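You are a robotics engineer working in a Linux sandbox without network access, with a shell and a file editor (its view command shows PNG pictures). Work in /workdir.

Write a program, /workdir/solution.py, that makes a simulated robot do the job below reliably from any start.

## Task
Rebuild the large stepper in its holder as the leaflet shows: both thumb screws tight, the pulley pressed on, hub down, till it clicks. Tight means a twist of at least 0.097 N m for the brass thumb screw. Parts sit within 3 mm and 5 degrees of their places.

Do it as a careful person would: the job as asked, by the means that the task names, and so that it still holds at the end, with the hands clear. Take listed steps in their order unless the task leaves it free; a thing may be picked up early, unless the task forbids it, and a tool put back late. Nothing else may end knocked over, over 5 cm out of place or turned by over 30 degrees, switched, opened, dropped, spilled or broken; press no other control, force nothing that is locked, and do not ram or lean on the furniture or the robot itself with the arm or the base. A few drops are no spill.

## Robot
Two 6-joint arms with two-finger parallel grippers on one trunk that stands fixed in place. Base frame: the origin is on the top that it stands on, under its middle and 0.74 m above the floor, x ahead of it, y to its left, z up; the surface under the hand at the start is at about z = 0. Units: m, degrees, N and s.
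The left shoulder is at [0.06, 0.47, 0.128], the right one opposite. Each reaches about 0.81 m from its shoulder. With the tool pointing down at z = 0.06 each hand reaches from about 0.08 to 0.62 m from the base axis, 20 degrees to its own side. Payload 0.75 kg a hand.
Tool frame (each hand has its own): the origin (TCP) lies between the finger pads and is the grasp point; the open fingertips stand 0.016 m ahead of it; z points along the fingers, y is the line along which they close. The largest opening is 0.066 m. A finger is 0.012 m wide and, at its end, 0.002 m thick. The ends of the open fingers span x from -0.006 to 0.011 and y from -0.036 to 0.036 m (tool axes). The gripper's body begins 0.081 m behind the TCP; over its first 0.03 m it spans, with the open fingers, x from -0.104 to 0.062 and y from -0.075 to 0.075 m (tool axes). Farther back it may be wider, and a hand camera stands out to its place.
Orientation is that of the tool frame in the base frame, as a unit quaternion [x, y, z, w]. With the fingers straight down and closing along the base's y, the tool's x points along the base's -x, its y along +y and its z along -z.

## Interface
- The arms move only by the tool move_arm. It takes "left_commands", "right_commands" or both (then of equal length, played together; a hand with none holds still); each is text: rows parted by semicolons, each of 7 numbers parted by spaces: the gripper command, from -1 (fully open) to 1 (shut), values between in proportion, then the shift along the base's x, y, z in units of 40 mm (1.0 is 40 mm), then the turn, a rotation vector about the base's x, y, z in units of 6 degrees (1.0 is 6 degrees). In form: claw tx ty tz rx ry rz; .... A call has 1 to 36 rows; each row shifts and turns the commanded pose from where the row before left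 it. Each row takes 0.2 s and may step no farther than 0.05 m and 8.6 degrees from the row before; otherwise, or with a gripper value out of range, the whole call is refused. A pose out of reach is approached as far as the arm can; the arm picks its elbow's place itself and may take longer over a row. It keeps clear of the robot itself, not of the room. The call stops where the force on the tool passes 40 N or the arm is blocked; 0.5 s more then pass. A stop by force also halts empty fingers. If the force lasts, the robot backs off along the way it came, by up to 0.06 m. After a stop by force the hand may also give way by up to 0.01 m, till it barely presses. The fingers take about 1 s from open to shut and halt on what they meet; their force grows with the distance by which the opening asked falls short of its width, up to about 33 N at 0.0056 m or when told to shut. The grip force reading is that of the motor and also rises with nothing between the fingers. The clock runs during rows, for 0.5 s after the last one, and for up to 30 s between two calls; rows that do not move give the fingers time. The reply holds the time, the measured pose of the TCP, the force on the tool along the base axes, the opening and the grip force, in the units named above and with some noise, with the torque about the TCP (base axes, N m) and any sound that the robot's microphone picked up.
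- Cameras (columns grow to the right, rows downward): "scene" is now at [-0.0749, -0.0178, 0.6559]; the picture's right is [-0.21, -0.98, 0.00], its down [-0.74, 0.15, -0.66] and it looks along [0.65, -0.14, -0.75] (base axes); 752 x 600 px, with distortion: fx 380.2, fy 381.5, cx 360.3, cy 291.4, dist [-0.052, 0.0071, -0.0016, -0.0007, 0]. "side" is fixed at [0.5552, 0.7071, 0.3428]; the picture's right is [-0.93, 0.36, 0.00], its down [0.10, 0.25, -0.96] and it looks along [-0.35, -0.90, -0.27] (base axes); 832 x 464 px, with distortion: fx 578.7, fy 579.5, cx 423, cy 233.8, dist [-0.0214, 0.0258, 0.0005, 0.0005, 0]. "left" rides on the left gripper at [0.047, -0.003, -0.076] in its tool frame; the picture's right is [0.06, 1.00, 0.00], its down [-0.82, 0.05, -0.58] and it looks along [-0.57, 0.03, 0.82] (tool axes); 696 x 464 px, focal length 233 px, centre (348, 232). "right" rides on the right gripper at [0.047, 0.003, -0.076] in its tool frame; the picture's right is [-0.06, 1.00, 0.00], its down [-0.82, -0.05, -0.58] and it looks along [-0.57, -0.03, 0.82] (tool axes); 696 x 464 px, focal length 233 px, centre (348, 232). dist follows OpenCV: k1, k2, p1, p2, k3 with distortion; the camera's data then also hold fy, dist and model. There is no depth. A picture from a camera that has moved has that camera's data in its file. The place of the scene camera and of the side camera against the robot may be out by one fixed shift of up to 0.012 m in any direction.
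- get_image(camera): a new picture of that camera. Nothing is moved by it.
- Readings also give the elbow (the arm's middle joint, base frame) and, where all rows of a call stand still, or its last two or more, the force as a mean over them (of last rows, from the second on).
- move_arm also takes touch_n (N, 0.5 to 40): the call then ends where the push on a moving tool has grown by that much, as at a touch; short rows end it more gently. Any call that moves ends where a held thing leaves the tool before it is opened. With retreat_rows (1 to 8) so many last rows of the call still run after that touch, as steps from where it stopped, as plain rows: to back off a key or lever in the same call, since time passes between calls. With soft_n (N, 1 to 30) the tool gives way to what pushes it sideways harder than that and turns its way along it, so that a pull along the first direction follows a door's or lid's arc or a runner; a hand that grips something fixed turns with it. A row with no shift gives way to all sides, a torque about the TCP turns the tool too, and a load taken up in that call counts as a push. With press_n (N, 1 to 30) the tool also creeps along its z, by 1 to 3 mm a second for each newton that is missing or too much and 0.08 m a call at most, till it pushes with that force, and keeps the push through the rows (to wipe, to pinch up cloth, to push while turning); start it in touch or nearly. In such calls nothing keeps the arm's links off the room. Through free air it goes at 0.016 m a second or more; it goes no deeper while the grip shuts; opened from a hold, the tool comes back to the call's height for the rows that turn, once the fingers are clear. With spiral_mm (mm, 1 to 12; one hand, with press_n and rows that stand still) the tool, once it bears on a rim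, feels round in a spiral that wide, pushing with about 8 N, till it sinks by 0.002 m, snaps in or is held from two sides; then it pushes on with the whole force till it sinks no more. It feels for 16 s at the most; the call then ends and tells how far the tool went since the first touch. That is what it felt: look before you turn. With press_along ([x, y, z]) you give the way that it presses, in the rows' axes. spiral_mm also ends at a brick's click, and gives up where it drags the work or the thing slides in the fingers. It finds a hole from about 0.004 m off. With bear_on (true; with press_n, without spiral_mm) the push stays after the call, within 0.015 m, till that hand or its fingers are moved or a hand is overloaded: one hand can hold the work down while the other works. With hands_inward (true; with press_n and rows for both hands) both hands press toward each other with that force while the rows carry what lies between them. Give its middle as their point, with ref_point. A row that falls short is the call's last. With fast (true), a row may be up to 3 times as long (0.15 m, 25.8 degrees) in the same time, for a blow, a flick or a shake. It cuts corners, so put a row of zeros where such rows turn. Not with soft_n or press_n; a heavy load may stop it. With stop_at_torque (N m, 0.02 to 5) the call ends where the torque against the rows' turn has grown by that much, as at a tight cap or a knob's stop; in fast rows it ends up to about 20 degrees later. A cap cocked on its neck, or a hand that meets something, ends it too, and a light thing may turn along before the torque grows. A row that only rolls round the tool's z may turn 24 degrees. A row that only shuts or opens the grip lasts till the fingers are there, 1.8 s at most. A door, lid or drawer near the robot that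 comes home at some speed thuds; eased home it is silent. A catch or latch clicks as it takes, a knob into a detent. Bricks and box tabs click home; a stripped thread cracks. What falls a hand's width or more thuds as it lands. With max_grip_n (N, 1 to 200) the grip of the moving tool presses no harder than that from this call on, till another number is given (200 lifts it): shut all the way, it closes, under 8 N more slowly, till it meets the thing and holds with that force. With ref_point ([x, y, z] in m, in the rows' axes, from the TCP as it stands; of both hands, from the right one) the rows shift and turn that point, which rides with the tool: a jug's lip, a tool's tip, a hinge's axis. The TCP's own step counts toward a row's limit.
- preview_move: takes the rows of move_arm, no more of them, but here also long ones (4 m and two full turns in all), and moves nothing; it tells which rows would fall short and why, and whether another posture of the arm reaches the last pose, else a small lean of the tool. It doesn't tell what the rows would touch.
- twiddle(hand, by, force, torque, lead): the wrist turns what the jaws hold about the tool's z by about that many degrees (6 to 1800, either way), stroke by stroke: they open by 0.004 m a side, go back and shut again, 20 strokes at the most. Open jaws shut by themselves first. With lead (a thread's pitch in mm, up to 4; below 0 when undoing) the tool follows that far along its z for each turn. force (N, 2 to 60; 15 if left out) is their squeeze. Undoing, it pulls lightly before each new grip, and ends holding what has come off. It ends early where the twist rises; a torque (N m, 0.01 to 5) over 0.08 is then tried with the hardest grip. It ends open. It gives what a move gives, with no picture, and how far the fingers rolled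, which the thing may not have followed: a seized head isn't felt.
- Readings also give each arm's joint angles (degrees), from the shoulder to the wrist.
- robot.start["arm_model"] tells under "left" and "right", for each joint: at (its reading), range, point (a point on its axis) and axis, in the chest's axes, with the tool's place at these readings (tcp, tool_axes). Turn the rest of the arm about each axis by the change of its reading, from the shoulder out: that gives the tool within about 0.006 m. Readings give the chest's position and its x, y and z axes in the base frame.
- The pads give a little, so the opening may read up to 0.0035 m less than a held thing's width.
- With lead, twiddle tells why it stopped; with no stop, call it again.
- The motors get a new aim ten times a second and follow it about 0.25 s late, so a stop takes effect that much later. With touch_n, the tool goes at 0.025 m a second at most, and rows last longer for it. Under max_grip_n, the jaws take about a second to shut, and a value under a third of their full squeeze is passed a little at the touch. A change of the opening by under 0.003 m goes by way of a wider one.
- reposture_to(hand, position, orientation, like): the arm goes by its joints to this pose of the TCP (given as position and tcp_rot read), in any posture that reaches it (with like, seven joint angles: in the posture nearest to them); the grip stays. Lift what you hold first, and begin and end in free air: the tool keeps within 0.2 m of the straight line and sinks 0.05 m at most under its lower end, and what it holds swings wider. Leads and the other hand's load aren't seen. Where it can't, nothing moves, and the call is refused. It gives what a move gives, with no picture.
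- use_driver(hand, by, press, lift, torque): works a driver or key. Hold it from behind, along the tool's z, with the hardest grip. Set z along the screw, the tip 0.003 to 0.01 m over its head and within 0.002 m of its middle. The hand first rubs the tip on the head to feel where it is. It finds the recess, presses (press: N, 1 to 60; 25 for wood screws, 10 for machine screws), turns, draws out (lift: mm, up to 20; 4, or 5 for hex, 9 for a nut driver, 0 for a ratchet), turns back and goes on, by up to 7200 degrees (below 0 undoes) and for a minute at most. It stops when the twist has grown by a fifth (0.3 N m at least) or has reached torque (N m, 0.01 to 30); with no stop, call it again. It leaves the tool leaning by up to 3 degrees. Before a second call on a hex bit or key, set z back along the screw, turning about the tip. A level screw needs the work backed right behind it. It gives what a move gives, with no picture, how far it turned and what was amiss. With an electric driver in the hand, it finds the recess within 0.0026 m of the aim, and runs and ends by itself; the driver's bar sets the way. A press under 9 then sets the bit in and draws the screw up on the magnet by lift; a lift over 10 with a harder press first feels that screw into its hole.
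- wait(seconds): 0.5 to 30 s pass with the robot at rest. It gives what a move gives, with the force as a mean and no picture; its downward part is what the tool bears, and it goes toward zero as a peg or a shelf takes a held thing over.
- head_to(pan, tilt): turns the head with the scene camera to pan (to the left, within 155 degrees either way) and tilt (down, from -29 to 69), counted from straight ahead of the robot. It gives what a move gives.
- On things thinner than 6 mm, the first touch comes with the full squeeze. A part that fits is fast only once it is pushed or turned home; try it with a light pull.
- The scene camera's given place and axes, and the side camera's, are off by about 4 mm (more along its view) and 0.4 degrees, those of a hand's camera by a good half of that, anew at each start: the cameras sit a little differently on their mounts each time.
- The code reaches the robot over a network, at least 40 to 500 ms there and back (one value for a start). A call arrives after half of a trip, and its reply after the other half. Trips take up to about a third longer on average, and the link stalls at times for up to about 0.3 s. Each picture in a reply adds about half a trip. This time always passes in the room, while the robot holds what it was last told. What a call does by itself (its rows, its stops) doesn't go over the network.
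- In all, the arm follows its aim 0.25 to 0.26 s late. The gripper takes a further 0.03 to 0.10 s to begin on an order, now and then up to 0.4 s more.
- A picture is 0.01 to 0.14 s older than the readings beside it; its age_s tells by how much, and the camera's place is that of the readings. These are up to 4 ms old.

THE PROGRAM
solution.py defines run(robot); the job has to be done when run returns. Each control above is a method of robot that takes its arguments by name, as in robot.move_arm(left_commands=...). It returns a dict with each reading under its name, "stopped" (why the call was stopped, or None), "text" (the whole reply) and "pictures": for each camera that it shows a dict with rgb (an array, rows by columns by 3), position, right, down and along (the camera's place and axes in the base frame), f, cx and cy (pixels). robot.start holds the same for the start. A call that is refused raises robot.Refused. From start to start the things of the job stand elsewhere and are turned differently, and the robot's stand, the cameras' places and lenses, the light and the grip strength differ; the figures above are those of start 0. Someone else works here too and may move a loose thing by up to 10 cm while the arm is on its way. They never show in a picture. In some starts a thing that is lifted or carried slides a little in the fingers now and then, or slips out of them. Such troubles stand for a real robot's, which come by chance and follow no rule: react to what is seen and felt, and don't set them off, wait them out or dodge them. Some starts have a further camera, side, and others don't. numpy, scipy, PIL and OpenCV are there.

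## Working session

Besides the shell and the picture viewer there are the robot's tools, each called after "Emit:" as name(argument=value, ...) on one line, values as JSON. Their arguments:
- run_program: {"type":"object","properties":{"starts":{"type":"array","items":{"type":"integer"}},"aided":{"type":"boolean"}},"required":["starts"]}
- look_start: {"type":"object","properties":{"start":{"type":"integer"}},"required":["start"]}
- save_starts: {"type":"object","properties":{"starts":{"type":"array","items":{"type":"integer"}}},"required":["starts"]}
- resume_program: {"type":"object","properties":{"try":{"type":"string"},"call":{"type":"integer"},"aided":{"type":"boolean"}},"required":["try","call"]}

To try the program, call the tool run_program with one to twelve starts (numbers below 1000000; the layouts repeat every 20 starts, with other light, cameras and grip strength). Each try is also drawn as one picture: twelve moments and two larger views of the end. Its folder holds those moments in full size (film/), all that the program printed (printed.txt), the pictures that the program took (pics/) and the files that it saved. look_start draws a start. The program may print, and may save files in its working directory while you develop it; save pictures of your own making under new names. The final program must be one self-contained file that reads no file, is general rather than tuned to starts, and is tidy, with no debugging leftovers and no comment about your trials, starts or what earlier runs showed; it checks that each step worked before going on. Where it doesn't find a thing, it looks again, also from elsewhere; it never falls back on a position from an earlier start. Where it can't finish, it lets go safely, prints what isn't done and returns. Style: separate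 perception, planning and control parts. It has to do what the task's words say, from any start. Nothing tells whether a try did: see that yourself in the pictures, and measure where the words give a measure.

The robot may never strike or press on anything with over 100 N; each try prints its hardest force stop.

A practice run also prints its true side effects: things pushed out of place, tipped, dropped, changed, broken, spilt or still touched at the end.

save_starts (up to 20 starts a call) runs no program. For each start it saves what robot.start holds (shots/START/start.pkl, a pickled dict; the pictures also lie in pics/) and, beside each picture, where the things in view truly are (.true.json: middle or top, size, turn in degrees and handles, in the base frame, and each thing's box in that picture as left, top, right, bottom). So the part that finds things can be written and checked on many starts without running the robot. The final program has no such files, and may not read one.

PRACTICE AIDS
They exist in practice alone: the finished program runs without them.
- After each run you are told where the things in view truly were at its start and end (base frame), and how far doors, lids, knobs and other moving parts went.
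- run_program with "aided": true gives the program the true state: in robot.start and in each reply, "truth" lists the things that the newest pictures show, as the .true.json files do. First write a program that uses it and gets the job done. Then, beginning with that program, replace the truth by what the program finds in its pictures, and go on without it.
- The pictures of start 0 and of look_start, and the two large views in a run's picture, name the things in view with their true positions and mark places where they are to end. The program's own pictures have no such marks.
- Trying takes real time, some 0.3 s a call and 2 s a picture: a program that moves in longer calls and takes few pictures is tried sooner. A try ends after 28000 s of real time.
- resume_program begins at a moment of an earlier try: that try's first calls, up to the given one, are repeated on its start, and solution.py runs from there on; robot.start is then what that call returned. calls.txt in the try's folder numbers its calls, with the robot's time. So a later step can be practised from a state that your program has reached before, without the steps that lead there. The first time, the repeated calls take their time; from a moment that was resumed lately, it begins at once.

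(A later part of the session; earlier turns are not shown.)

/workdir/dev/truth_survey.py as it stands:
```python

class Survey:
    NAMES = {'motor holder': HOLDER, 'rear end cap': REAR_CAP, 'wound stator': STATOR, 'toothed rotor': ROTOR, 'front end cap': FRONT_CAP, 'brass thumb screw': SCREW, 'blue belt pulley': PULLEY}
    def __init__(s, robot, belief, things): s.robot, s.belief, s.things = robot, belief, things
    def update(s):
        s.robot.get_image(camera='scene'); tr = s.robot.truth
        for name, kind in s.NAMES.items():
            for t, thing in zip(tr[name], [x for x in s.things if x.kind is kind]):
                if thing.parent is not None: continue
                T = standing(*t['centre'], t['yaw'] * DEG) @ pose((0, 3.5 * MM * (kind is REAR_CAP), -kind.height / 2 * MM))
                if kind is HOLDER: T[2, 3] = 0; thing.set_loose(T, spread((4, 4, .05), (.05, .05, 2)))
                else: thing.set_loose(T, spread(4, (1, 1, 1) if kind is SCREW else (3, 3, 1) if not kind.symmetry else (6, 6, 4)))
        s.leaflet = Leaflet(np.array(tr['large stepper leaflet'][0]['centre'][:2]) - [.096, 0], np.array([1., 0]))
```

```bash
cd /workdir && cat src/g_planning.py src/h_control.py
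```

```text
# =============================================================================
# Planning: which hand takes a part and how, and the ways between
# =============================================================================
TRAVEL_HEIGHT = 0.128       # above the upright screws and the finished motor
ARRIVAL = 18                # mm; how far above its first gate a part arrives
PAD_MIDDLE = 3.0            # mm; along the tool's x
STROKE = 310 * DEG          # of the wrist, at a thumb screw
TWIST_OPENING = 25 * MM     # clear of the screw's head and of the shaft beside it


def tool_pose(heading, tilt):
    """The fingers point down, or by tilt towards the heading; the camera is then on the under side."""
    return turn(Z * heading) @ turn(Y * (np.pi - tilt))


def raised(T, height):
    return pose(Z * height) @ T


def grip_pose(kind, heading, tilt):
    """The tool's pose, in a part's frame, for taking it."""
    T = tool_pose(heading, tilt)
    low, high = kind.grip
    corners = finger_section(0, 1, 0)
    tip = np.array([PAD_MIDDLE, 0, FINGERTIP])
    sag = carry(T, tip)[2] - carry(T, corners)[:, 2].min()
    touch = tip - Z * min(3.0, (high - low) / 3)
    return pose((Z * (low + sag - carry(T, tip)[2]) - carry(T, touch) * [1, 1, 0]) * MM) @ T


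def gripper_points(opening):
    """Points all over the fingers and over the front of the gripper's body, in the tool's frame."""
    fingers = np.vstack([finger_section(opening, side, back) for side in (1, -1) for back in (0, 6, 14, 24, 36, 50, 64)])
    across = np.linspace(-75, 75, 11)
    body = [(x, y, -81) for x in np.linspace(-104, 62, 12) for y in across]
    sides = [(x, y, z) for x in (-104, 62) for y in across for z in (-96, -111)]
    return fingers * MM, np.array(body + sides) * MM


class Obstacles:
    """The table's things as outlines with heights, and the leaflet as a slope."""

    def __init__(self, bodies, leaflet):
        """bodies: a shape, its pose and how far that may be off, for each."""
        self.leaflet, self.columns = leaflet, []
        for shape, T, doubt in bodies:
            for corners in shape.skin:
                corners = carry(T, corners)
                self.columns.append((ConvexHull(corners[:, :2]).equations, corners[:, 2].max(), doubt))

    def clearance(self, points):
        gaps = [np.maximum((points[:, :2] @ sides[:, :2].T + sides[:, 2]).max(axis=1) - doubt, points[:, 2] - top).min()
                for sides, top, doubt in self.columns]
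        return min(gaps + [points[:, 2].min() + 10 * MM, self.leaflet.clearance(points).min()])


def strain(hand, T):
    """How near a pose brings the arm to its limits: 0 is easy, infinite is out of the question."""
    _, shoulder, elbow, forearm, pitch, roll = hand.angles_for(T) / DEG
    bend = elbow - hand.linkage.crank / DEG
    margins = np.array([(bend - 14) / 36, (shoulder + 24) / 10, (67 - shoulder) / 6, (80 - abs(forearm)) / 35,
                        (pitch - 15) / 20, (121 - pitch) / 8, (166 - abs(roll)) / 20])
    return np.inf if margins.min() < 0 else float((np.clip(1 - margins, 0, 1) ** 2).sum() * 3)


def crowding(obstacles, T, points):
    """The same for how near the gripper comes to other things."""
    fingers, body = (obstacles.clearance(carry(T, group)) / MM for group in points)
    if fingers < 0.5 or body < 5:
        return np.inf
    return 2 * np.clip(1 - fingers / 8, 0, 1) ** 2 + 3 * np.clip(1 - body / 25, 0, 1) ** 2


def pose_cost(hand, T, rise, obstacles, points):
    """The cost of coming down to a tool pose from rise above it."""
    cost = max(strain(hand, T), strain(hand, raised(T, rise)))
    return cost if cost == np.inf else cost + crowding(obstacles, T, points)


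def hover_height(kind):
    """How far above its grip a part is looked at, and lifted to."""
    return (kind.height - kind.grip[0] + 35) * MM


def approach_opening(kind):
    return min(FULL_OPENING, (kind.width + 20) * MM)


def release_opening(kind):
    return min(FULL_OPENING, (kind.width + 9) * MM)


@dataclass
class Plan:
    hand: Hand
    grip: np.ndarray        # the tool's pose in the part's frame
    yaw: float              # of the part on its seat
    cost: float


def grip_headings(kind):
    if kind is REAR_CAP:
        return np.array([90, 270]) * DEG        # the fingers keep off the plug
    return np.arange(0, 360, 90 if kind.symmetry else 15) * DEG


def plan_transfer(hands, thing, seat, obstacles, tilts=(-15, 0, 10, 20, 30, 38, 45)):
    """The easiest way to take a thing and set it on a seat, or None."""
    kind = thing.kind
    opened, parted = gripper_points(approach_opening(kind)), gripper_points(release_opening(kind))
    yaws = np.arange(0, 360, 360 // kind.symmetry if kind.symmetry else 15) * DEG
    rise = (kind.gates[0] + ARRIVAL) * MM
    plans = []
    for hand, tilt in itertools.product(hands, np.array(tilts) * DEG):
        effort = 2 * tilt ** 2 + (0.5 if tilt < 0 else 0)
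        setting = {}
        for heading in grip_headings(kind):
            grip = grip_pose(kind, heading, tilt)
            taking = pose_cost(hand, thing.T @ grip, hover_height(kind), obstacles, opened)
            for yaw in yaws if taking < np.inf else ():
                key = round((heading + yaw) / DEG) % 360
                if key not in setting:
                    setting[key] = pose_cost(hand, seat @ turn(Z * yaw) @ grip, rise, obstacles, parted)
                rolls = [abs(hand.angles_for(T @ grip)[5]) for T in (thing.T, seat @ turn(Z * yaw))] if setting[key] < np.inf else [0]
                plans.append(Plan(hand, grip, yaw, effort + taking + setting[key] + 0.05 * sum(rolls)))
    return min((plan for plan in plans if plan.cost < np.inf), key=lambda plan: plan.cost, default=None)


def plan_twist(hands, screw, obstacles):
    """The hand, and its pose in the screw's frame at the start of a stroke: as upright as the reach allows."""
    options = []
    for hand, tilt in itertools.product(hands, np.arange(0, 16, 2) * DEG):
        bearing = np.arctan2(*(screw.T[:3, 3] - hand.linkage.shoulder)[1::-1])
        grip = pose(Z * (SCREW.grip[0] + 3) * MM) @ tool_pose(bearing - yaw_of(screw.T), tilt) @ pose((-MM, 0, (3 - FINGERTIP) * MM))
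        cost = pose_cost(hand, screw.T @ grip, 0.0, obstacles, gripper_points(TWIST_OPENING))
        first = -STROKE / 2 - hand.angles_for(screw.T @ grip)[5]
        options.append(Plan(hand, grip @ turn(Z * first), 0.0, cost + (tilt / (6 * DEG)) ** 2))
    return min((plan for plan in options if plan.cost < np.inf), key=lambda plan: plan.cost, default=None)


def plan_viewpoint(hand, point, distance, obstacles, swings=range(-90, 91, 30)):
    """An easy tool pose with the point that far ahead of the fingers, and its cost."""
    points = gripper_points(FULL_OPENING)
    bearing = np.arctan2(*(point - hand.linkage.shoulder)[1::-1])
    options = []
    for swung, tilt in itertools.product(np.array(swings) * DEG, np.array([0, 12, 24, 36, 46]) * DEG):
        T = pose(point) @ tool_pose(bearing + swung, tilt) @ pose((-0.02, 0, -distance))
        options.append((pose_cost(hand, T, 0.0, obstacles, points) + tilt ** 2 + 0.1 * swung ** 2, T))
    return min(options, key=lambda option: option[0])[::-1]


def within_reach(linkage, T):
    """The pose, drawn level towards the shoulder if the arm would be stretched."""
    wrist = T[:3, 3] - T[:3, 2] * linkage.hand - linkage.shoulder
    farthest = np.sqrt(max((0.98 * (linkage.upper + linkage.fore)) ** 2 - wrist[2] ** 2, 0.01))
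    level = wrist * [1, 1, 0]
    return pose(-unit(level) * max(0.0, np.linalg.norm(level) - farthest)) @ T


def plan_route(hand, goal, load):
    """Tool poses from over here to over the goal, above everything. load is points in the tool's frame."""
    start, linkage = hand.T, hand.linkage
    points = np.vstack([*gripper_points(hand.opening), *load])
    first, last = hand.angles, hand.angles_for(goal)
    wrists = [T[:3, 3] - T[:3, 2] * linkage.hand for T in (start, goal)]
    count = int(max(np.abs(last - first).max() / (10 * DEG), np.linalg.norm(wrists[1] - wrists[0]) / 0.04)) + 2
    route = []
    for share in np.linspace(0, 1, count):
        T = hand.pose_for(first + share * (last - first))
        T[:3, 3] = wrists[0] + share * (wrists[1] - wrists[0]) + T[:3, 2] * linkage.hand
        route.append(within_reach(linkage, raised(T, max(0.0, TRAVEL_HEIGHT - carry(T, points)[:, 2].min()))))
    return route


# =============================================================================
# Control: moving a soft arm to where it is wanted
# =============================================================================
class Trouble(Exception):
    """A step didn't work."""


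class Slack:
    """A Kalman filter for how far the joints come to rest behind their aim."""
    AIM, CENTRE, FRICTION, SAG = (slice(k, k + 6) for k in (0, 6, 12, 18))
    GIVE = np.array([0, 2.2, 1.6, 3.3, 3.3, 0]) * DEG       # for each kg of load and m of lever

    def __init__(self, linkage):
        self.linkage, self.load = linkage, 0.0
        self.state = np.r_[np.zeros(12), 0.25, 0.68, 0.4, 0.09, 0.08, 0.25, 0, 1.9, 1.5, 1.8, 1.8, 0] * DEG
        self.P = np.diag(np.r_[np.zeros(6), np.full(6, 0.08), 0.04, 0.1, 0.06, 0.03, 0.03, 0.04, 0, 0.3, 0.4, 0.8, 0.8, 0] * DEG) ** 2

    def terms(self, angles, heading):
        """The lag as a matrix on the state, and the part of it that the load adds."""
        axes, jacobian = self.linkage.forward(angles)[:3, :3], self.linkage.jacobian(angles)
        lever = axes[2] @ jacobian[:3]
        by_aim = -np.linalg.pinv(jacobian, 1e-3) @ np.block([[axes.T, np.zeros((3, 3))], [np.zeros((3, 3)), np.eye(3)]])
        return np.hstack([by_aim, np.eye(6), np.diag(heading), np.diag(lever)]), self.load * self.GIVE * lever

    def lag(self, angles, heading):
        """heading: the way that each joint turned last, or zero for one that is to stay without creeping."""
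        matrix, by_load = self.terms(angles, heading)
        return matrix @ self.state + by_load

    def doubt_aim(self):
        self.P[self.AIM], self.P[:, self.AIM] = 0, 0
        self.P[self.AIM, self.AIM] = spread((4, 4, 8), 1)

    def drift(self, amount):
        self.P[self.AIM, self.AIM] += spread(0.03, 0.01)
        self.P[self.CENTRE, self.CENTRE] += np.eye(6) * amount ** 2

    def learn(self, angles, heading, lag, moved):
        """Takes in the lag of the joints that moved. Gives how far the robot's aim lies from the one kept here."""
        matrix, by_load = self.terms(angles, heading)
        matrix, surprise = matrix[moved], (lag - by_load - matrix @ self.state)[moved]
        noise = matrix[:, self.AIM] @ spread(0.8, 0.08) @ matrix[:, self.AIM].T + np.eye(len(matrix)) * (0.08 * DEG) ** 2
        expected = matrix @ self.P @ matrix.T + noise
        expected *= max(1.0, surprise @ np.linalg.solve(expected, surprise) / 16)
        gain = self.P @ matrix.T @ np.linalg.inv(expected)
        self.state += gain @ surprise
        self.P -= gain @ matrix @ self.P
        offset, self.state[self.AIM] = self.state[self.AIM].copy(), 0
        return offset


class Arm:
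    """Drives one hand. Rows are steps from the robot's last aim, so that aim is kept here."""
    MOST_ROWS = 36
    GRID = 0.1 * MM         # the robot keeps its aim to this
    DEAD = 0.05 * DEG       # a joint is left alone for less than this
    STICKY = np.array([0.25, 0.1, 0.25, 0, 0, 0]) * DEG     # and a large one for less than this, if others can make up
    CARE = 1 / np.r_[0.3 * MM, 0.3 * MM, 2 * MM, 0.7 * DEG, 0.7 * DEG, 0.3 * DEG]

    def __init__(self, robot, hand):
        self.robot, self.hand, self.linkage = robot, hand, hand.linkage
        self.claw = -1.0
        self.slack = Slack(self.linkage)
        self.reply, self.heard = robot.start, ""
        self.guess_aim()

    def reading(self, what):
        return np.asarray(self.reply[f"{self.hand.name}_{what}"])

    def guess_aim(self):
        self.aim = self.linkage.forward(self.hand.angles + self.slack.lag(self.hand.angles, np.zeros(6)))
        self.slack.doubt_aim()

    def note(self, reply):
        self.reply = reply
        self.heard += " ".join(line for line in reply["text"].splitlines() if line.startswith("heard"))
        self.hand.note_reading(read_pose(reply, self.hand.name))
        self.hand.opening = float(self.reading("opening"))
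        return reply

    def send(self, aims, still=0):
        """Plays aims as rows, as many as each needs, and then rows that stand still."""
        rows = []
        for aim in aims:
            start = self.aim
            count = int(max(np.linalg.norm((aim - start)[:3, 3]) / 0.048,
                            np.linalg.norm(rotation_vector(aim @ inverse(start))) / (8.4 * DEG))) + 1
            for share in np.arange(1, count + 1) / count:
                goal = blend(start, aim, share)
                shift = np.round((goal - self.aim)[:3, 3] / self.GRID) * self.GRID
                rows.append(np.r_[shift / 0.04, rotation_vector(goal @ inverse(self.aim)) / (6 * DEG)])
                self.aim = pose(self.aim[:3, 3] + shift, goal[:3, :3])
        self.play(rows + [np.zeros(6)] * still)

    def play(self, rows, **options):
        for part in np.array_split(rows, (len(rows) - 1) // self.MOST_ROWS + 1):
            text = "; ".join(" ".join(f"{value:.5f}" for value in (self.claw, *row)) for row in part)
            if self.note(self.robot.move_arm(**{self.hand.name + "_commands": text}, **options))["stopped"]:
                self.guess_aim()
                raise Trouble(f"the {self.hand.name} arm was stopped: {self.reply['stopped']}")

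    def follow_angles(self, targets, still=1, free=True):
        """Takes the joints through angles, aiming past each by its slack. free: nothing is being touched."""
        start = passed = self.hand.angles
        heading, stretch, doubled, aims = np.zeros(6), np.zeros(6), np.zeros(6, bool), []
        for target in targets:
            step = np.where(np.abs(target - passed) > self.DEAD, target - passed, 0)
            back = step * heading < 0
            stretch, doubled = np.where(back, 0, stretch) + np.abs(step), doubled | back
            heading, passed = np.where(step, np.sign(step), heading), passed + step
            aims.append(self.linkage.forward(passed + self.slack.lag(passed, heading)))
        self.send(aims, still)
        self.slack.drift(0.02 * DEG + 0.002 * np.linalg.norm(self.hand.angles - start))
        moved = stretch > np.where(doubled, 2.0, 0.4) * DEG
        if free and moved.any():
            offset = self.slack.learn(self.hand.angles, heading, self.linkage.solve(self.aim) - self.hand.angles, moved)
            self.aim = pose(offset[:3]) @ self.aim @ turn(offset[3:])

    def paced(self, corners, step):
        """Joint angles along straight lines through true poses, at most step apart and closer at the ends."""
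        lengths = [max(np.linalg.norm((B - A)[:3, 3]) / step, np.linalg.norm(rotation_vector(B @ inverse(A))) / (7.5 * DEG), 1e-6)
                   for A, B in zip(corners, corners[1:])]
        marks = np.r_[0, np.cumsum(lengths)]
        paces = np.ones(int(np.ceil(marks[-1])))
        if len(paces) > 2 and step > 5 * MM:
            paces = np.r_[0.4, paces[1:], 0.5, 0.25]
        places = np.interp(np.cumsum(paces) / paces.sum() * marks[-1], marks, np.arange(len(corners)))
        numbers = np.minimum(places.astype(int), len(corners) - 2)
        return [self.hand.angles_for(blend(corners[k], corners[k + 1], place - k)) for k, place in zip(numbers, places)]

    def travel(self, goal, load=()):
        """Up, across and down, with a pause before each change of way so that the joints catch up."""
        route = plan_route(self.hand, goal, load)
        up, across = self.paced([self.hand.T, route[0]], 0.025), self.paced(route, 0.04)
        self.follow_angles(up + across + across[-1:] * 2 + self.paced([route[-1], goal], 0.025), still=2)

    def move(self, goal, step=0.01, **options):
        self.follow_angles(self.paced([self.hand.T, goal], step), **options)

    def bring(self, work, goal, step=0.008, **options):
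        """Brings work, a frame that rides with the tool, to the goal. The wrist makes up for joints that stay."""
        hand = self.hand
        riding = inverse(hand.T) @ work
        target = hand.angles_for(goal @ inverse(riding))
        stays = np.abs(target - hand.angles) < self.STICKY
        motion = self.CARE[:, None] * (adjoint(inverse(riding)) @ self.linkage.jacobian(target))
        target[~stays] += np.linalg.lstsq(motion[:, ~stays], motion[:, stays] @ (target - hand.angles)[stays], rcond=None)[0]
        target[stays] = hand.angles[stays]
        self.move(hand.pose_for(target), step, **options)

    def relax(self):
        """Stays where it is and stops pushing."""
        self.follow_angles([self.hand.angles], still=0)

    def set_opening(self, opening, squeeze=200):
        self.claw = float(np.clip(1 - 2 * opening / FULL_OPENING, -1, 1))
        self.play([np.zeros(6)], max_grip_n=squeeze)

    def roll(self, angle, pace=23 * DEG, still=0):
        """Turns the last joint alone."""
        count = int(np.ceil(abs(angle) / pace))
        self.play([np.r_[0, 0, 0, self.aim[:3, 2] * angle / count / (6 * DEG)]] * count + [np.zeros(6)] * still)
        self.aim = self.aim @ turn(Z * angle)

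    def twist(self):
        """The torque that the wrist keeps up about the tool's axis, N m."""
        return -float(self.reading("wrist_torque") @ self.hand.T[:3, 2])
```

```bash
cd /workdir && cat src/j_job.py build.py
```

```text
# =============================================================================
# The job
# =============================================================================
class Job:
    PECKS = 8       # tries at each gate

    def __init__(self, robot):
        self.robot, self.belief = robot, Belief()
        self.hands = [Hand(self.belief, name, robot.start) for name in ("left", "right")]
        self.arms = {hand: Arm(robot, hand) for hand in self.hands}
        self.things = [Thing(self.belief, kind)
                       for kind in (HOLDER, REAR_CAP, STATOR, ROTOR, FRONT_CAP, SCREW, SCREW, PULLEY)]
        self.holder, self.rear, self.stator, self.rotor, self.front, *self.screws, self.pulley = self.things
        self.eyes = Eyes(robot, self.belief, self.things)
        self.survey = Survey(robot, self.belief, self.things)
        self.parked, self.calibrated, self.done, self.sleeves = set(), set(), [], []

    # ---- getting about ----
    def obstacles(self, but=None):
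        bodies = [(thing.shape, thing.T, 0.0 if thing.identified else 4 * MM)
                  for thing in self.things if thing.found and thing is not but and not thing.held]
        return Obstacles(bodies + [(SLEEVE, T, 0.0) for T in self.sleeves], self.survey.leaflet)

    def travel(self, hand, goal):
        load = [carry(inverse(hand.T) @ thing.T, np.vstack(thing.shape.skin))
                for thing in self.things if thing.parent is hand]
        self.parked.discard(hand)
        self.arms[hand].travel(goal, load)

    def park(self, hand):
        if hand not in self.parked:
            side = np.sign(hand.linkage.shoulder[1])
            self.travel(hand, pose((0.33, 0.30 * side, 0.25)) @ tool_pose(-side * 30 * DEG, 0))
            self.parked.add(hand)

    def call_on(self, hand):
        """Clears the other hand away and, the first time, learns this arm's errors from the holder."""
        for other in self.hands:
            if other is not hand:
                self.park(other)
        if hand not in self.calibrated:
            for swings, distance in ((-60, -45, -30), 0.15), ((30, 45, 60), 0.12), ((-15, 0, 15), 0.09):
                self.travel(hand, plan_viewpoint(hand, self.motor_top(), distance, self.obstacles(), swings)[0])
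                if not self.eyes.look(hand, self.built()):
                    raise Trouble("the holder isn't where it was seen")
            self.holder.identified = True
            self.calibrated.add(hand)
        return self.arms[hand]

    def built(self):
        """The holder and what sits in it, from the top down."""
        return [thing for thing in self.things[::-1] if thing.seated] + [self.holder]

    def motor_top(self):
        return carry(self.holder.T, Z * MM * max(thing.kind.seat + thing.kind.height for thing in self.built()) / 2)

    # ---- where the parts belong ----
    def guide(self, thing):
        return {REAR_CAP: self.holder, STATOR: self.rear, ROTOR: self.stator, FRONT_CAP: self.stator,
                SCREW: self.front, PULLEY: self.rotor}[thing.kind]

    def seat(self, thing, guide=None):
        guide = guide or self.guide(thing)
        across = SCREW_HOLES[self.screws.index(thing)] if thing.kind is SCREW else (0, 0)
        return guide.T @ pose(np.r_[across, thing.kind.seat - guide.kind.seat] * MM)

    def height(self, thing):
        """How far a part stands above its seat, in mm."""
        return (inverse(self.seat(thing)) @ thing.T)[2, 3] / MM

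    def settle(self, thing, lean=0.1, depth=0.1):
        """Takes in that a part sits on its seat: level, at its height and within its play."""
        guide, seat = self.guide(thing), self.seat(thing)
        thing.attach(guide, spread(1, 1) if thing.kind is SCREW else spread(0.3, 0.3))
        yaw = yaw_of(inverse(seat) @ thing.T)
        thing.relabel(turn(-Z * (np.round(yaw / np.pi) * np.pi if thing.kind.symmetry else yaw)))
        sitting = inverse(guide.T) @ seat @ turn(Z * yaw_of(inverse(seat) @ thing.T))
        play = thing.kind.play
        self.belief.update(self.belief.get(thing), sitting, np.linalg.inv(spread((play, play, depth), (lean, lean, 1e3))))

    def shake(self):
        """Allows that a touch has moved what is built."""
        for thing in self.built():
            thing.loosen(*{HOLDER: (0.15, 0.1), REAR_CAP: (1, 0.2), FRONT_CAP: (1, 1)}.get(thing.kind, (0, 0.3)))

    # ---- taking a part ----
    def plan(self, thing):
        plan = plan_transfer(self.hands, thing, self.seat(thing), self.obstacles(but=thing))
        if plan is None:
            raise Trouble(f"no hand can take the {thing.kind.name} to its place")
        return plan

    def inspect(self, hand, thing):
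        for swings in (-30, 0, 30), (60, 90), (-60, -90):
            middle = carry(thing.T, Z * thing.kind.height * 0.7 * MM)
            view, cost = plan_viewpoint(hand, middle, 0.075, self.obstacles(), swings)
            if cost < np.inf:
                self.travel(hand, view)
                if self.eyes.identify(hand, thing) and thing.identified:
                    return self.eyes.assume_level(thing)
        raise Trouble(f"the {thing.kind.name} isn't where it was seen")

    def watch(self, hand, things):
        """A look that has to show the first of the things."""
        if things[0] not in self.eyes.look(hand, things):
            raise Trouble(f"the {things[0].kind.name} isn't where it should be")

    def align(self, hand, work, goal, watched, across, along, enough=lambda: False):
        """Brings the frame work() to goal(), looks and corrects till it is within so many mm."""
        for _ in range(3):
            if enough():
                return
            self.arms[hand].bring(work(), goal())
            self.watch(hand, watched)
            error = to_twist(inverse(goal()) @ work())
            if np.linalg.norm(error[:2]) + abs(error[5]) * 15 * MM < across * MM and abs(error[2]) < along * MM:
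                return

    def reach_for(self, hand, thing, grip, opening, watched=()):
        """Comes down on a thing from above till it lies between the open fingers."""
        kind = thing.kind
        touch = pose(Z * kind.grip[0] * MM)
        work = lambda: hand.T @ inverse(grip) @ touch
        over = (kind.height - kind.grip[0] + 5) * MM
        self.arms[hand].claw = 1 - 2 * opening / FULL_OPENING
        self.travel(hand, raised(thing.T @ grip, over + 0.015))
        self.watch(hand, [thing, *watched])
        self.align(hand, work, lambda: raised(thing.T @ touch, over), [thing, *watched], 2.2, 4)
        self.align(hand, work, lambda: thing.T @ touch, [thing, *watched], 1.6, 1.5)

    def pick(self, hand, thing, grip):
        arm, kind = self.arms[hand], thing.kind
        self.reach_for(hand, thing, grip, approach_opening(kind))
        arm.set_opening(0)
        if abs(hand.opening / MM - kind.width + 1) > 4:
            raise Trouble(f"the fingers missed the {kind.name}")
        if thing.shape is SLEEVED_SCREW:
            self.sleeves.append(thing.T)
            thing.shape = kind.shape
        thing.attach(hand, spread(1.2, 1.5))
        arm.slack.load = kind.mass
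        arm.move(raised(hand.T, (45 if kind is SCREW else 25) * MM), 0.008)
        thing.loosen(1, 2)
        self.check_hold(hand, thing)
        if np.linalg.norm((inverse(thing.T) @ hand.T - grip)[:3, 3]) > 12 * MM:
            raise Trouble(f"the {kind.name} has slipped")

    def check_hold(self, hand, thing, others=()):
        thing.loosen(0.2, 0.3)
        if hand.opening < 3 * MM or thing not in self.eyes.look(hand, [thing, *others]):
            raise Trouble(f"the {thing.kind.name} has left the fingers")

    # ---- setting it in ----
    def lower(self, hand, thing, goal):
        """Lowers a held part towards a goal where it may meet something, and looks how far it got."""
        self.arms[hand].bring(thing.T, goal, 0.003, free=False)
        self.shake()
        thing.loosen(0.2, 0.3)
        self.watch(hand, [thing, *self.built()])
        return self.height(thing)

    def pass_gate(self, hand, thing, gate, over):
        """Pecks at an opening till a held part has entered it; over(height, aside) gives poses on its axis."""
        inside = lambda: self.height(thing) < max(gate - 2.5, 1.3)
        for peck in range(self.PECKS):
            aside = 0.7 * (peck > 1) * np.array([np.cos(2.4 * peck), np.sin(2.4 * peck)])
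            if peck or gate == thing.kind.gates[0]:
                self.align(hand, lambda: thing.T, lambda: over(gate + 5, aside), [thing, *self.built()], 1.3, 3.5, inside)
            elif self.height(thing) > gate + 9:
                self.lower(hand, thing, over(gate + 4))
            if not inside():
                self.lower(hand, thing, over(gate - 6, aside))
            if inside():
                return True
        return False

    def thread(self, screw):
        """Takes in that a screw passes through its hole in the front cap."""
        point = self.front.estimate().inverse() @ screw.estimate() @ pose(Z * (SCREW.gates[0] - 3 - self.height(screw)) * MM)
        miss = np.r_[np.array(SCREW_HOLES[self.screws.index(screw)]) * MM - point.T[:2, 3], 0]
        if np.linalg.norm(miss) > 3.5 * MM:
            raise Trouble("the thumb screw isn't in its hole")
        self.belief.update(point, pose(miss) @ point.T, np.diag([1, 1, 0, 0, 0, 0]) / (0.4 * MM) ** 2)

    def pass_stator(self, hand, screw, yaw):
        """Steers the loose front cap, by the screw that is in it, till the stator's hole takes the screw."""
        gate = SCREW.gates[1]
        over = lambda height: pose(lead) @ self.seat(screw, self.stator) @ pose(Z * height * MM) @ turn(Z * yaw)
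        lead = np.zeros(3)
        self.thread(screw)
        self.lower(hand, screw, over(gate + 5))
        for _ in range(2 * self.PECKS):
            self.thread(screw)
            if self.height(screw) < gate - 2.5:
                return True
            around = self.stator.T[:3, :3] @ unit([1, -1, 0])
            askew = around * (around @ (self.seat(screw, self.stator) - self.seat(screw))[:3, 3])
            if np.linalg.norm(askew) < 0.6 * MM and self.height(screw) > gate + 1.5:
                lead = 0.5 * lead
                self.lower(hand, screw, over(gate - 5))
            else:
                lead = askew + unit(askew) * min(np.linalg.norm(askew), 0.7 * MM)
                self.lower(hand, screw, over(gate + 4))
        return False

    def set_in(self, hand, thing, yaw):
        kind = thing.kind
        over = lambda height, aside=(0, 0): self.seat(thing) @ pose(np.r_[aside, height] * MM) @ turn(Z * yaw)
        self.travel(hand, over(kind.gates[0] + ARRIVAL) @ inverse(thing.T) @ hand.T)
        self.check_hold(hand, thing, self.built())
        if kind is SCREW:
            if not (self.pass_gate(hand, thing, kind.gates[0], over) and self.pass_stator(hand, thing, yaw)):
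                raise Trouble(f"the {kind.name} doesn't go in")
            for height in 20, 1:
                self.lower(hand, thing, over(height))
                self.thread(thing)
            return
        for gate in kind.gates:
            if not self.pass_gate(hand, thing, gate, over):
                raise Trouble(f"the {kind.name} doesn't go in")
        if self.height(thing) > 1 and kind is not PULLEY:
            self.lower(hand, thing, over(-5))

    def let_go(self, hand, thing):
        arm, kind = self.arms[hand], thing.kind
        arm.slack.load = 0.0
        arm.relax()
        thing.attach(None, spread(0.7, 1.0))
        if kind is SCREW:
            self.settle(thing, 0.3, 20)
        arm.set_opening(release_opening(kind))
        arm.move(raised(hand.T, hover_height(kind) - 15 * MM), 0.008)
        self.shake()
        self.watch(hand, [thing] + [other for other in self.built() if other is not thing])

    def install(self, thing):
        if not thing.identified:
            hand = self.plan(thing).hand
            self.call_on(hand)
            self.inspect(hand, thing)
        plan = self.plan(thing)
        self.call_on(plan.hand)
        self.pick(plan.hand, thing, plan.grip)
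        self.arms[plan.hand].heard = ""
        self.set_in(plan.hand, thing, plan.yaw)
        if thing.kind is PULLEY:
            self.press_home(plan.hand, thing, plan.yaw)
        self.let_go(plan.hand, thing)
        if abs(self.height(thing)) > (8 if thing.kind is SCREW else np.clip(thing.kind.gates[-1] / 2, 1.6, 3)):
            raise Trouble(f"the {thing.kind.name} isn't down on its seat")
        if thing.kind is not SCREW:
            self.settle(thing, 0.4 if thing.kind is ROTOR else 0.1)

    # ---- making it fast ----
    def tighten(self, screw):
        plan = plan_twist(self.hands, screw, self.obstacles(but=screw))
        hand, arm = plan.hand, self.call_on(plan.hand)
        touch = pose(Z * SCREW.grip[0] * MM)
        self.reach_for(hand, screw, plan.grip, TWIST_OPENING, [self.front])
        for _ in range(16):
            arm.set_opening(0, 10)
            if hand.opening < 10 * MM:
                raise Trouble("the fingers missed the thumb screw")
            arm.roll(STROKE, still=2)
            twist = arm.twist()
            arm.set_opening(TWIST_OPENING)
            arm.roll(-STROKE)
            self.belief.loosen(screw, spread((0, 0, 0.7), 0))
            self.shake()
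            self.watch(hand, [screw, self.front, self.holder])
            if self.height(screw) < 1.0 and twist > 0.1:
                break
            error = to_twist(inverse(screw.T @ touch) @ hand.T @ inverse(plan.grip) @ touch)
            if np.linalg.norm(error[:2]) > 2 * MM or abs(error[2]) > 2.5 * MM:
                self.align(hand, lambda: hand.T @ inverse(plan.grip) @ touch, lambda: screw.T @ touch, [screw, self.front], 1.6, 2)
        self.probe(hand, screw)
        arm.move(raised(hand.T, 0.03), 0.008)

    def probe(self, hand, screw):
        pass

    def press_home(self, hand, thing, yaw):
        for depth in (5, 9, 13, 17, 22):
            if "snap" in self.arms[hand].heard:
                return
            self.lower(hand, thing, self.seat(thing) @ pose(-Z * depth * MM) @ turn(Z * yaw))

    def steps(self):
        return ([("install", thing) for thing in self.things[1:-1]] + [("tighten", screw) for screw in self.screws]
                + [("install", self.pulley)])

    def prepare(self):
        for hand in self.hands:
            self.eyes.calibrate_mount(View(self.robot.start["pictures"][hand.name]), hand)
            self.park(hand)
        self.survey.update()

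    def recover(self):
        for hand, arm in self.arms.items():
            for thing in self.things:
                if thing.parent is hand:
                    thing.attach(None, spread(5, 5))
                    arm.slack.load = 0.0
            if arm.claw > 0:
                arm.set_opening(FULL_OPENING)
            self.park(hand)
        self.survey.update()

    def do(self, step):
        for _ in range(2):
            try:
                getattr(self, step[0])(step[1])
                return self.done.append(step)
            except Trouble:
                self.recover()
        raise Trouble(f"{step[0]} {step[1].kind.name}")

    def run(self):
        if not self.done:
            self.prepare()
        for step in self.steps()[len(self.done):]:
            self.do(step)
        for hand in self.hands:
            self.park(hand)


def run(robot):
    try:
        Job(robot).run()
    except Trouble as trouble:
        print("Not done:", trouble)
import sys,glob,base64,zlib
mode=sys.argv[1] if len(sys.argv)>1 else 'dev'
parts=[open(f).read() for f in sorted(glob.glob('/workdir/src/*.py'))]
if 'truth' in mode: parts.append(open('/workdir/dev/truth_survey.py').read())
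if mode!='final': parts.append(open('/workdir/dev/hooks.py').read())
for f in sys.argv[2:]: parts.append('\nRESUME=%r\n'%base64.b64encode(zlib.compress(open(f,'rb').read())).decode() if f.endswith('.pkl') else open(f).read())
open('/workdir/solution.py','w').write(''.join(parts)); compile(''.join(parts),'s','exec'); print('built',mode,sum(p.count('\n') for p in parts),'lines')
```

```bash
cd /workdir && cat dev/hooks.py dev/lib.py dev/show.py dev/zoom.py dev/stest.py dev/truth_survey.py dev/plantest.py dev/scr.py
```

```text
# ---------------- dev hooks (never in the final file) ----------------
import pickle, time, traceback, functools, io, base64, zlib
np.set_printoptions(precision=2, suppress=True, linewidth=220)
U6 = np.r_[[MM]*3, [DEG]*3]
OUT = open('trace.txt', 'w'); RESUME = None
class Rec:
    def __init__(s, robot):
        s._r = robot; s.start = robot.start; s.Refused = robot.Refused; s.log = []; s.truth = {}; s.t = 0; s.dbg = []
        s._note('start', {}, robot.start)
    def _note(s, name, kw, r):
        n = len(s.log); e = dict(r); e['pictures'] = {}
        for c, p in r['pictures'].items():
            e['pictures'][c] = {k: v for k, v in p.items() if k != 'rgb'}
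            if SAVE: cv2.imwrite('im%03d_%s.png' % (n, c), np.asarray(p['rgb'])[..., ::-1])
        e['call'] = name; e['kw'] = kw; s.log.append(e); s.t = r.get('t', s.t)
        if r.get('truth'):
            s.truth = {}
            for t in r['truth']: s.truth.setdefault(t['name'], []).append(t)
        if r.get('stopped'): say('STOP', r['stopped'][:250])
        extra = [l for l in r.get('text', '').split('\n') if l and not l.startswith(('t:', 'left', 'right', 'chest', 'head', 'truth', 'stopped'))]
        extra += [l for l in r.get('text', '').split('\n') if l.startswith(('left ', 'right ')) and 'joints allow' not in l]
        if extra and name != 'get_image' and name != 'start': say('TEXT', extra)
    def __getattr__(s, name):
        if name.startswith('__'): raise AttributeError(name)
        def f(**kw):
            r = getattr(s._r, name)(**kw); s._note(name, kw, r); return r
        return f
REC = None; SAVE = True; JOB = None
def say(*a): print('[%3d %4.0f]' % ((len(REC.log) - 1, REC.t) if REC else (0, 0)), *a, flush=True, file=OUT)
def hook(cls, name, before=None, after=None):
    if not hasattr(cls, name): return
    f = getattr(cls, name)
    @functools.wraps(f)
    def g(*a, **k):
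        if before: before(*a, **k)
        r = f(*a, **k)
        if after: after(r, *a, **k)
        return r
    setattr(cls, name, g)
def off_seat(thing, T):
    rel = inverse(JOB.seat(thing)) @ T; y = yaw_of(rel)
    return to_twist(rel @ turn(-Z * (np.round(y / np.pi) * np.pi if thing.kind.symmetry else y))) / U6
def _acc(eyes, hand, thing, fit):
    seen = hand.camera().inverse() @ thing.estimate()
    rel = ''
    try:
        e = off_seat(thing, hand.camera().T @ fit.T)
        if np.linalg.norm(e[:2]) < 20: rel = ' seat%s' % np.round(e, 1)
    except Exception: pass
    if fit.visible > 0: say('   %s %-13s sup %.2f vis %3.0f sur %.1f %s d%s%s' % (hand.name[0], thing.kind.name, fit.support, fit.visible, fit.surprise, 'ok ' if merit(fit) >= Eyes.CONVINCING else 'meh' if merit(fit) >= Eyes.PASSABLE and fit.visible > 40 else 'BAD', np.round(to_twist(inverse(seen.T) @ fit.T) / U6, 1), rel))
    REC.dbg.append(dict(n=len(REC.log) - 1, cam=hand.name, kind=thing.kind.name, T=fit.T, prior=seen.T, cov=eyes.belief.covariance(seen), sup=fit.support, tool=inverse(hand.camera().T) @ hand.T, opening=hand.opening,
                        others=[(o.kind.name, inverse(hand.camera().T) @ o.T) for o in eyes.things if o.found and o is not thing]))
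hook(Eyes, 'accept', before=_acc)
def _sent(r, arm, *a, **k):
    say(' move %s pos %s lag %s F %s open %.1f' % (arm.hand.name[0], np.round(arm.hand.T[:3, 3] * 1e3, 1), (arm.linkage.solve(arm.aim) - arm.hand.angles) / DEG, arm.reading('contact_force'), arm.hand.opening * 1e3))
hook(Arm, 'send', after=_sent)
def _followed(r, arm, targets, still=1, **k):
    step = still * MM; G = arm.hand.pose_for(targets[-1]); T = arm.hand.T; b = unit((G[:3, 3] - arm.linkage.shoulder) * [1, 1, 0]); d = (carry(T, Z * .017) - carry(G, Z * .017)) / MM
    say('  miss %s step %.0f free %d rad %.1f tan %.1f z %.1f turn %.2f' % (arm.hand.name[0], step / MM, k.get('free', True), d @ b, d @ np.cross(Z, b), d[2], np.linalg.norm(rotation_vector(T @ inverse(G))) / DEG))
hook(Arm, 'follow_angles', after=_followed)
hook(Arm, 'roll', after=lambda r, arm, angle, *a, **k: say('ROLL %.0f twist %.3f lag %s pos %s open %.1f grip %.1f F %s' % (angle / DEG, arm.twist(), (arm.linkage.solve(arm.aim) - arm.hand.angles) / DEG, np.round(arm.hand.T[:3, 3] * 1e3, 1), arm.hand.opening * 1e3, arm.reading('grasp_force'), arm.reading('contact_force'))))
def _plan(p, job, thing, *a, **k):
    say('PLAN', thing.kind.name, p.hand.name, 'tilt %.0f cost %.2f yaw %.0f' % (180 - tilt_of(p.grip) / DEG, p.cost, p.yaw / DEG), np.round(p.hand.angles_for(thing.T @ p.grip) / DEG))
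hook(Job, 'plan', after=_plan)
hook(Job, 'lower', after=lambda r, job, hand, thing, goal, *a, **k: say('LOWER', thing.kind.name, 'to', np.round(off_seat(thing, goal)[:3], 1), 'got', np.round(off_seat(thing, thing.T), 1)))
hook(Job, 'settle', before=lambda job, thing, *a, **k: say('SETTLE', thing.kind.name, np.round(off_seat(thing, thing.T), 1)))
for _n in [n for n in vars(Job) if n in ('install', 'inspect', 'pick', 'set_in', 'let_go', 'tighten', 'press_home', 'stand_up', 'put_down', 'recover', 'relay')]:
    hook(Job, _n, before=lambda *a, _n=_n, **k: say('==', _n, [x.kind.name for x in a if isinstance(x, Thing)]))
hook(Trouble, '__init__', before=lambda t, *a: say('TROUBLE', *a))
class _P(pickle.Pickler):
    def persistent_id(s, o):
        if o is REC: return 'REC'
        if o is REC.start: return 'START'
        if isinstance(o, (type, Kind)): return next((k for k, v in globals().items() if v is o), None)
class _U(pickle.Unpickler):
    def persistent_load(s, k): return REC.start if k == 'START' else globals()[k]
def _check(job, step):
    with open('check%03d.pkl' % (len(REC.log) - 1), 'wb') as f: _P(f).dump(vars(job))
hook(Job, 'do', before=_check)
_init = Job.__init__
def _new(job, robot):
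    global JOB; JOB = job
    if RESUME: vars(job).update(_U(io.BytesIO(zlib.decompress(base64.b64decode(RESUME)))).load())
    else: _init(job, robot)
Job.__init__ = _new
_run = run
def run(robot):
    global REC
    REC = Rec(robot); t0 = time.time()
    try: _run(REC)
    except Exception: say(traceback.format_exc()); print(traceback.format_exc()[-600:])
    finally:
        if SAVE: pickle.dump((REC.log, REC.dbg), open('log.pkl', 'wb'))
        for h in JOB.hands: say(h.name, 'offsets', JOB.belief.values[h.name, 'offsets'] / DEG, 'slack', JOB.arms[h].slack.state[6:] / DEG)
        print('END steps %d calls %d robot %.0f s real %.0f s cpu %.0f s' % (len(JOB.done), len(REC.log), REC.t, time.time() - t0, time.process_time()))
import sys,glob,pickle,json,time; sys.path.insert(0,'/workdir/dev')
for _f in sorted(glob.glob('/workdir/src/*.py')): exec(compile(open(_f).read(),_f,'exec'))
from mont import *
np.set_printoptions(precision=2,suppress=True,linewidth=220)
KINDS={k.name:k for k in (HOLDER,REAR_CAP,STATOR,ROTOR,FRONT_CAP,SCREW,PULLEY)}
U6=np.r_[[MM]*3,[DEG]*3]
def load(run): return pickle.load(open(f'/workdir/runs/{run}/log.pkl','rb'))
def view_of(run,L,n,cam=None):
    cam=cam or list(L[n]['pictures'])[0]; c=dict(L[n]['pictures'][cam]); c['rgb']=cv2.imread(f'/workdir/runs/{run}/im%03d_%s.png'%(n,cam))[...,::-1]; return View(c)
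def screens_of(d):
    return [(fingers_shape(d['opening']),d['tool'],.8*MM)]+[(KINDS[k].shape,T,0.) for k,T in d['others'] if np.linalg.norm(T[:3,3]-d['T'][:3,3])<.12]
def overlay(run,L,D,n,size=500,r=None,dots=True):
    v=view_of(run,L,n); ds=[(d,trace(v,KINDS[d['kind']].shape,d['T'],screens_of(d))) for d in D if d['n']==n]
    ds=[x for x in ds if len(x[1].pixels)]
    px=np.vstack([t.pixels for d,t in ds if d['kind']!='holder' or len(ds)==1] or [np.array([[0,0],[696,464]])]); c=(px.max(0)+px.min(0))/2
    r=r or (px.max(0)-px.min(0)).max()/2+25; z=size/2/r
    im=crop((255*(v.rgb[...,::-1]/255)**0.7).astype(np.uint8),*c,r,z)
    for d,t in ds if dots else ():
        for p,w in zip(t.pixels,t.weights): cv2.circle(im,tuple(((p-c+r)*z*16).astype(int)),14,(0,255,0) if d['sup']>.55 else (0,0,255),-1,cv2.LINE_AA,4)
    return im
def rows_of(text): return np.array([[float(x) for x in r.split()] for r in text.split(';')])
def aims(L,h):
    """integrated commanded pose per call; segment number grows at each reset"""
    A=read_pose(L[0],h); seg=0
    for n,e in enumerate(L):
        t=e['kw'].get(h+'_commands'); mine=t or e['kw'].get('hand')==h
        if t:
            for r in rows_of(t): A=pose(A[:3,3]+r[1:4]*.04,(turn(r[4:]*6*DEG)@A)[:3,:3])
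        if mine:
            if e['stopped'] or not t or 'press_n' in e['kw']: A=read_pose(e,h); seg+=1
            yield n,e,A,seg
def plot(series,out='/workdir/v/a.png',cols=3,W=520,H=300):
    ims=[]
    for title,x,y,c in series:
        im=np.full((H,W,3),255,np.uint8); x,y=np.array(x,float),np.array(y,float); x0,x1,y0,y1=x.min(),x.max(),y.min(),y.max()
        for a,b,k in zip(x,y,np.broadcast_to(c,x.shape)): cv2.circle(im,(int(10+(a-x0)/(x1-x0+1e-9)*(W-20)),int(H-10-(b-y0)/(y1-y0+1e-9)*(H-30))),2,[(200,0,0),(0,0,220),(0,150,0),(0,150,200),(150,0,150),(0,0,0)][int(k)%6],-1)
        cv2.putText(im,'%s x[%.2f %.2f] y[%.2f %.2f]'%(title,x0,x1,y0,y1),(3,12),0,.45,(0,0,0),1); cv2.rectangle(im,(0,0),(W-1,H-1),(0,0,0)); ims.append(im)
    mont(ims,cols,out)
from lib import *
run=sys.argv[1]; L,D=load(run); ns=[int(x) for x in sys.argv[2:] if x[0].isdigit()]
if 'full' in sys.argv: ims=[(255*(view_of(run,L,n).rgb[...,::-1]/255)**.7).clip(0,255).astype(np.uint8) for n in ns]
else: ims=[overlay(run,L,D,n,dots='raw' not in sys.argv,size=450 if len(ns)>4 else 600) for n in ns]
mont(ims,min(len(ims),4 if len(ns)>4 and 'full' not in sys.argv else 2),labels=ns)
from lib import *
run=sys.argv[1]; L,D=load(run); kind=sys.argv[2]; ns=[int(x) for x in sys.argv[3:]]
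ims=[]
for n in ns:
    v=view_of(run,L,n); d=[d for d in D if d['n']==n and kind in d['kind']][0]
    t=trace(v,KINDS[d['kind']].shape,d['T'],screens_of(d)); c=(t.pixels.max(0)+t.pixels.min(0))/2; r=(t.pixels.max(0)-t.pixels.min(0)).max()/2+14; z=225/r
    for dots in (0,1):
        im=crop((255*(v.rgb[...,::-1]/255).clip(0,1)**0.7).astype(np.uint8),*c,r,z)
        if dots:
            for p in t.pixels: cv2.circle(im,tuple(((p-c+r)*z*16).astype(int)),16,(0,0,255),-1,cv2.LINE_AA,4)
        ims.append(im)
mont(ims,4,labels=[n for n in ns for _ in (0,1)])
from lib import *
NAMES = {'motor holder': HOLDER, 'wound stator': STATOR, 'rear end cap': REAR_CAP, 'front end cap': FRONT_CAP, 'toothed rotor': ROTOR, 'brass thumb screw': SCREW, 'blue belt pulley': PULLEY}
def truth(s,cam='scene'): return [x for x in json.load(open(f'/workdir/shots/{s}/pics/000_{cam}.true.json'))['things'] if 'tilt' in x]
def mid(kind,T): return carry(T,np.array([0,-3.5*(kind is REAR_CAP),kind.height/2])*MM)
for s in [int(a) for a in sys.argv[1:]]:
    t0=time.time(); st=pickle.load(open(f'/workdir/shots/{s}/start.pkl','rb')); v=View(st['pictures']['scene']); ch=Chart(v,v.place); lf=ch.leaflet(); tr=truth(s)
    t=[x for x in tr if 'leaf' in x['name']][0]; out='%3d leaf %s %.0f w%.2f|'%(s,np.round((lf.T[:2,3]-np.array(t['centre'][:2])+.096*np.array([-np.sin(t['yaw']*DEG),np.cos(t['yaw']*DEG)]))*1e3).astype(int),yaw_of(lf.T)/DEG-90-t['yaw'],lf.width)
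    poss=lambda p: lf.clearance(p[None]*[1,1,0])[0]>0 and np.hypot(p[0]-.06,abs(p[1])-.47)>.16 and p[0]>.09
    for name,kind in NAMES.items():
        S=sightings(ch,kind,poss,()); T=[x for x in tr if x['name']==name]
        near=lambda g:[x for x in T if np.linalg.norm((mid(kind,g.T)-x['centre'])[:2])<.022]
        bad=max([g.score for g in S if not near(g)],default=0)
        for x in T:
            G=[g for g in S if x in near(g)]
            if not G: out+=' %s MISSED(%.2f)'%(kind.name[:4],bad); continue
            g=G[0]; e=(mid(kind,g.T)-x['centre'])*1e3; ye=wrap(yaw_of(g.T)/DEG-x['yaw'],360/kind.symmetry) if kind.symmetry else tilt_of(g.T)/DEG-x['tilt']
            out+=' %s %.2f/%.2f%s e%.0f y%.0f'%(kind.name[:4],g.score,bad,'!!' if bad>g.score-.05 else '',np.linalg.norm(e[:2]),ye)
            if kind in (HOLDER,STATOR,FRONT_CAP): ch.explain(kind,g.shape,g.T)
            if kind is REAR_CAP: rear=g
            if kind is FRONT_CAP: ch.explain(REAR_CAP,rear.shape,rear.T)
    print(out,'%.0fs'%(time.time()-t0),flush=True)

class Survey:
    NAMES = {'motor holder': HOLDER, 'rear end cap': REAR_CAP, 'wound stator': STATOR, 'toothed rotor': ROTOR, 'front end cap': FRONT_CAP, 'brass thumb screw': SCREW, 'blue belt pulley': PULLEY}
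    def __init__(s, robot, belief, things): s.robot, s.belief, s.things = robot, belief, things
    def update(s):
        s.robot.get_image(camera='scene'); tr = s.robot.truth
        for name, kind in s.NAMES.items():
            for t, thing in zip(tr[name], [x for x in s.things if x.kind is kind]):
                if thing.parent is not None: continue
                T = standing(*t['centre'], t['yaw'] * DEG) @ pose((0, 3.5 * MM * (kind is REAR_CAP), -kind.height / 2 * MM))
                if kind is HOLDER: T[2, 3] = 0; thing.set_loose(T, spread((4, 4, .05), (.05, .05, 2)))
                else: thing.set_loose(T, spread(4, (1, 1, 1) if kind is SCREW else (3, 3, 1) if not kind.symmetry else (6, 6, 4)))
        s.leaflet = Leaflet(np.array(tr['large stepper leaflet'][0]['centre'][:2]) - [.096, 0], np.array([1., 0]))
import pickle,json,glob,time
exec(open('/workdir/solution.py').read())
class R:
    Refused=Exception
    def get_image(s,**k): pass
for n in range(20):
    r=R(); r.start=pickle.load(open(f'/workdir/shots/{n}/start.pkl','rb')); r.truth={}
    for f in glob.glob(f'/workdir/shots/{n}/pics/*.true.json'):
        for t in json.load(open(f))['things']:
            if not any(x['centre']==t['centre'] for x in r.truth.get(t['name'],[])): r.truth.setdefault(t['name'],[]).append(t)
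    job=Job(r); job.survey.update(); out=[]; t0=time.time()
    for th in job.things[1:]:
        p=plan_transfer(job.hands,th,job.seat(th),job.obstacles(but=th))
        out.append('%s %s'%(th.kind.name[:4],'NONE     ' if p is None else '%s %3.0f %.1f'%(p.hand.name[0],np.arcsin(-p.grip[2,0])/DEG,p.cost)))
        th.set_loose(job.seat(th),spread(1,1)); th.identified=True
    d=[[np.linalg.norm((job.seat(s)[:3,3]-h.linkage.shoulder)[:2]) for h in job.hands] for s in job.screws]
    print('%2d'%n,' | '.join(out),np.min(d,1),'%.1fs'%(time.time()-t0))
from lib import *
run=sys.argv[1]; L,D=load(run); last=None; a=int(sys.argv[2]) if len(sys.argv)>2 else 0
for n,e in enumerate(L):
    if n<a: continue
    k=e['kw']
    for h in('left','right'):
        t=k.get(h+'_commands')
        if t:
            r=rows_of(t)
            if np.abs(r[:,1:4]).max()==0 and np.abs(r[:,4:]).max()>0 and r[0,0]>0: print(n,'   roll %.0f'%(np.linalg.norm(r[:,4:].sum(0))*6),'grip',e[h+'_grasp_force'],'tw',e[h+'_wrist_torque'][2],(e['stopped'] or '')[:20])
    if e['call']=='get_image' and e.get('truth'):
        s=[(t['name'][:9],t['centre'] if 'screw' in t['name'] else '',t['yaw']) for t in e['truth'] if t['name'] in('brass thumb screw','rear end cap','front end cap','wound stator','motor holder')]
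        s=sorted(s,key=lambda x:(x[0],x[1][1] if x[1] else 0))
        if s!=last: print(n,s)
        last=s
```

```bash
cd /workdir && ls runs | tail -20 && python -c "
import cv2,numpy as np
ims=[cv2.imread(f'shots/{n}/pics/000_scene.png') for n in (120,131,122,123)]
cv2.imwrite('v/a.png',np.vstack([np.hstack(ims[:2]),np.hstack(ims[2:])]))
"; cat shots/131/pics/000_scene.true.json | head -c 2500
```

```text
009_start14
010_start1
010_start14
010_start2
010_start4
010_start6
010_start8
011_start1
011_start14
011_start15
011_start2
011_start4
011_start8
012_start1
012_start14
012_start16
012_start2
012_start6
012_start8
013_start2
{"time_s": 0.0, "things": [{"name": "motor holder", "centre": [0.36, -0.013, 0.009], "size": [0.13, 0.11, 0.017], "yaw": -88.0, "tilt": 0, "foot_top_z": [0.0, 0.017], "box": [245, 186, 317, 246]}, {"name": "rear end cap", "centre": [0.186, -0.052, 0.009], "size": [0.056, 0.063, 0.018], "yaw": 84.0, "tilt": 0, "foot_top_z": [0.0, 0.019], "box": [306, 263, 339, 295]}, {"name": "wound stator", "centre": [0.176, 0.044, 0.02], "size": [0.056, 0.056, 0.04], "yaw": -149.0, "tilt": 0, "foot_top_z": [0.0, 0.04], "box": [253, 273, 297, 316]}, {"name": "toothed rotor", "centre": [0.367, 0.058, 0.023], "size": [0.032, 0.032, 0.085], "yaw": 21.0, "tilt": 76, "foot_top_z": [-0.009, 0.055], "box": [226, 208, 265, 232]}, {"name": "front end cap", "centre": [0.2, -0.225, 0.019], "size": [0.056, 0.056, 0.02], "yaw": -102.0, "tilt": 0, "foot_top_z": [0.009, 0.029], "box": [382, 227, 415, 258]}, {"name": "brass thumb screw", "centre": [0.354, -0.252, 0.049], "size": [0.015, 0.015, 0.079], "yaw": -88.0, "tilt": 0, "foot_top_z": [0.009, 0.088], "box": [380, 158, 389, 177]}, {"name": "brass thumb screw", "centre": [0.294, -0.253, 0.049], "size": [0.015, 0.015, 0.079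], "yaw": -88.0, "tilt": 0, "foot_top_z": [0.009, 0.088], "box": [393, 179, 401, 198]}, {"name": "blue belt pulley", "centre": [0.42, -0.216, 0.009], "size": [0.022, 0.022, 0.019], "yaw": -65.0, "tilt": 0, "foot_top_z": [0.0, 0.019], "box": [353, 162, 362, 175]}, {"name": "large stepper parts board", "centre": [0.3, 0.183, 0.005], "size": [0.17, 0.21, 0.009], "yaw": -90.0, "tilt": 0, "foot_top_z": [0.0, 0.009], "box": [151, 214, 250, 327]}, {"name": "large stepper parts board", "centre": [0.287, -0.202, 0.022], "size": [0.17, 0.21, 0.043], "yaw": -88.0, "tilt": 0, "foot_top_z": [0.0, 0.043], "box": [320, 169, 429, 271]}, {"name": "large stepper leaflet", "centre": [0.568, 0.028, 0.133], "size": [0.42, 0.193, 0.265], "yaw": -87.0, "tilt": 0, "foot_top_z": [0.0, 0.265], "box": [65, -5, 338, 215]}]}
```

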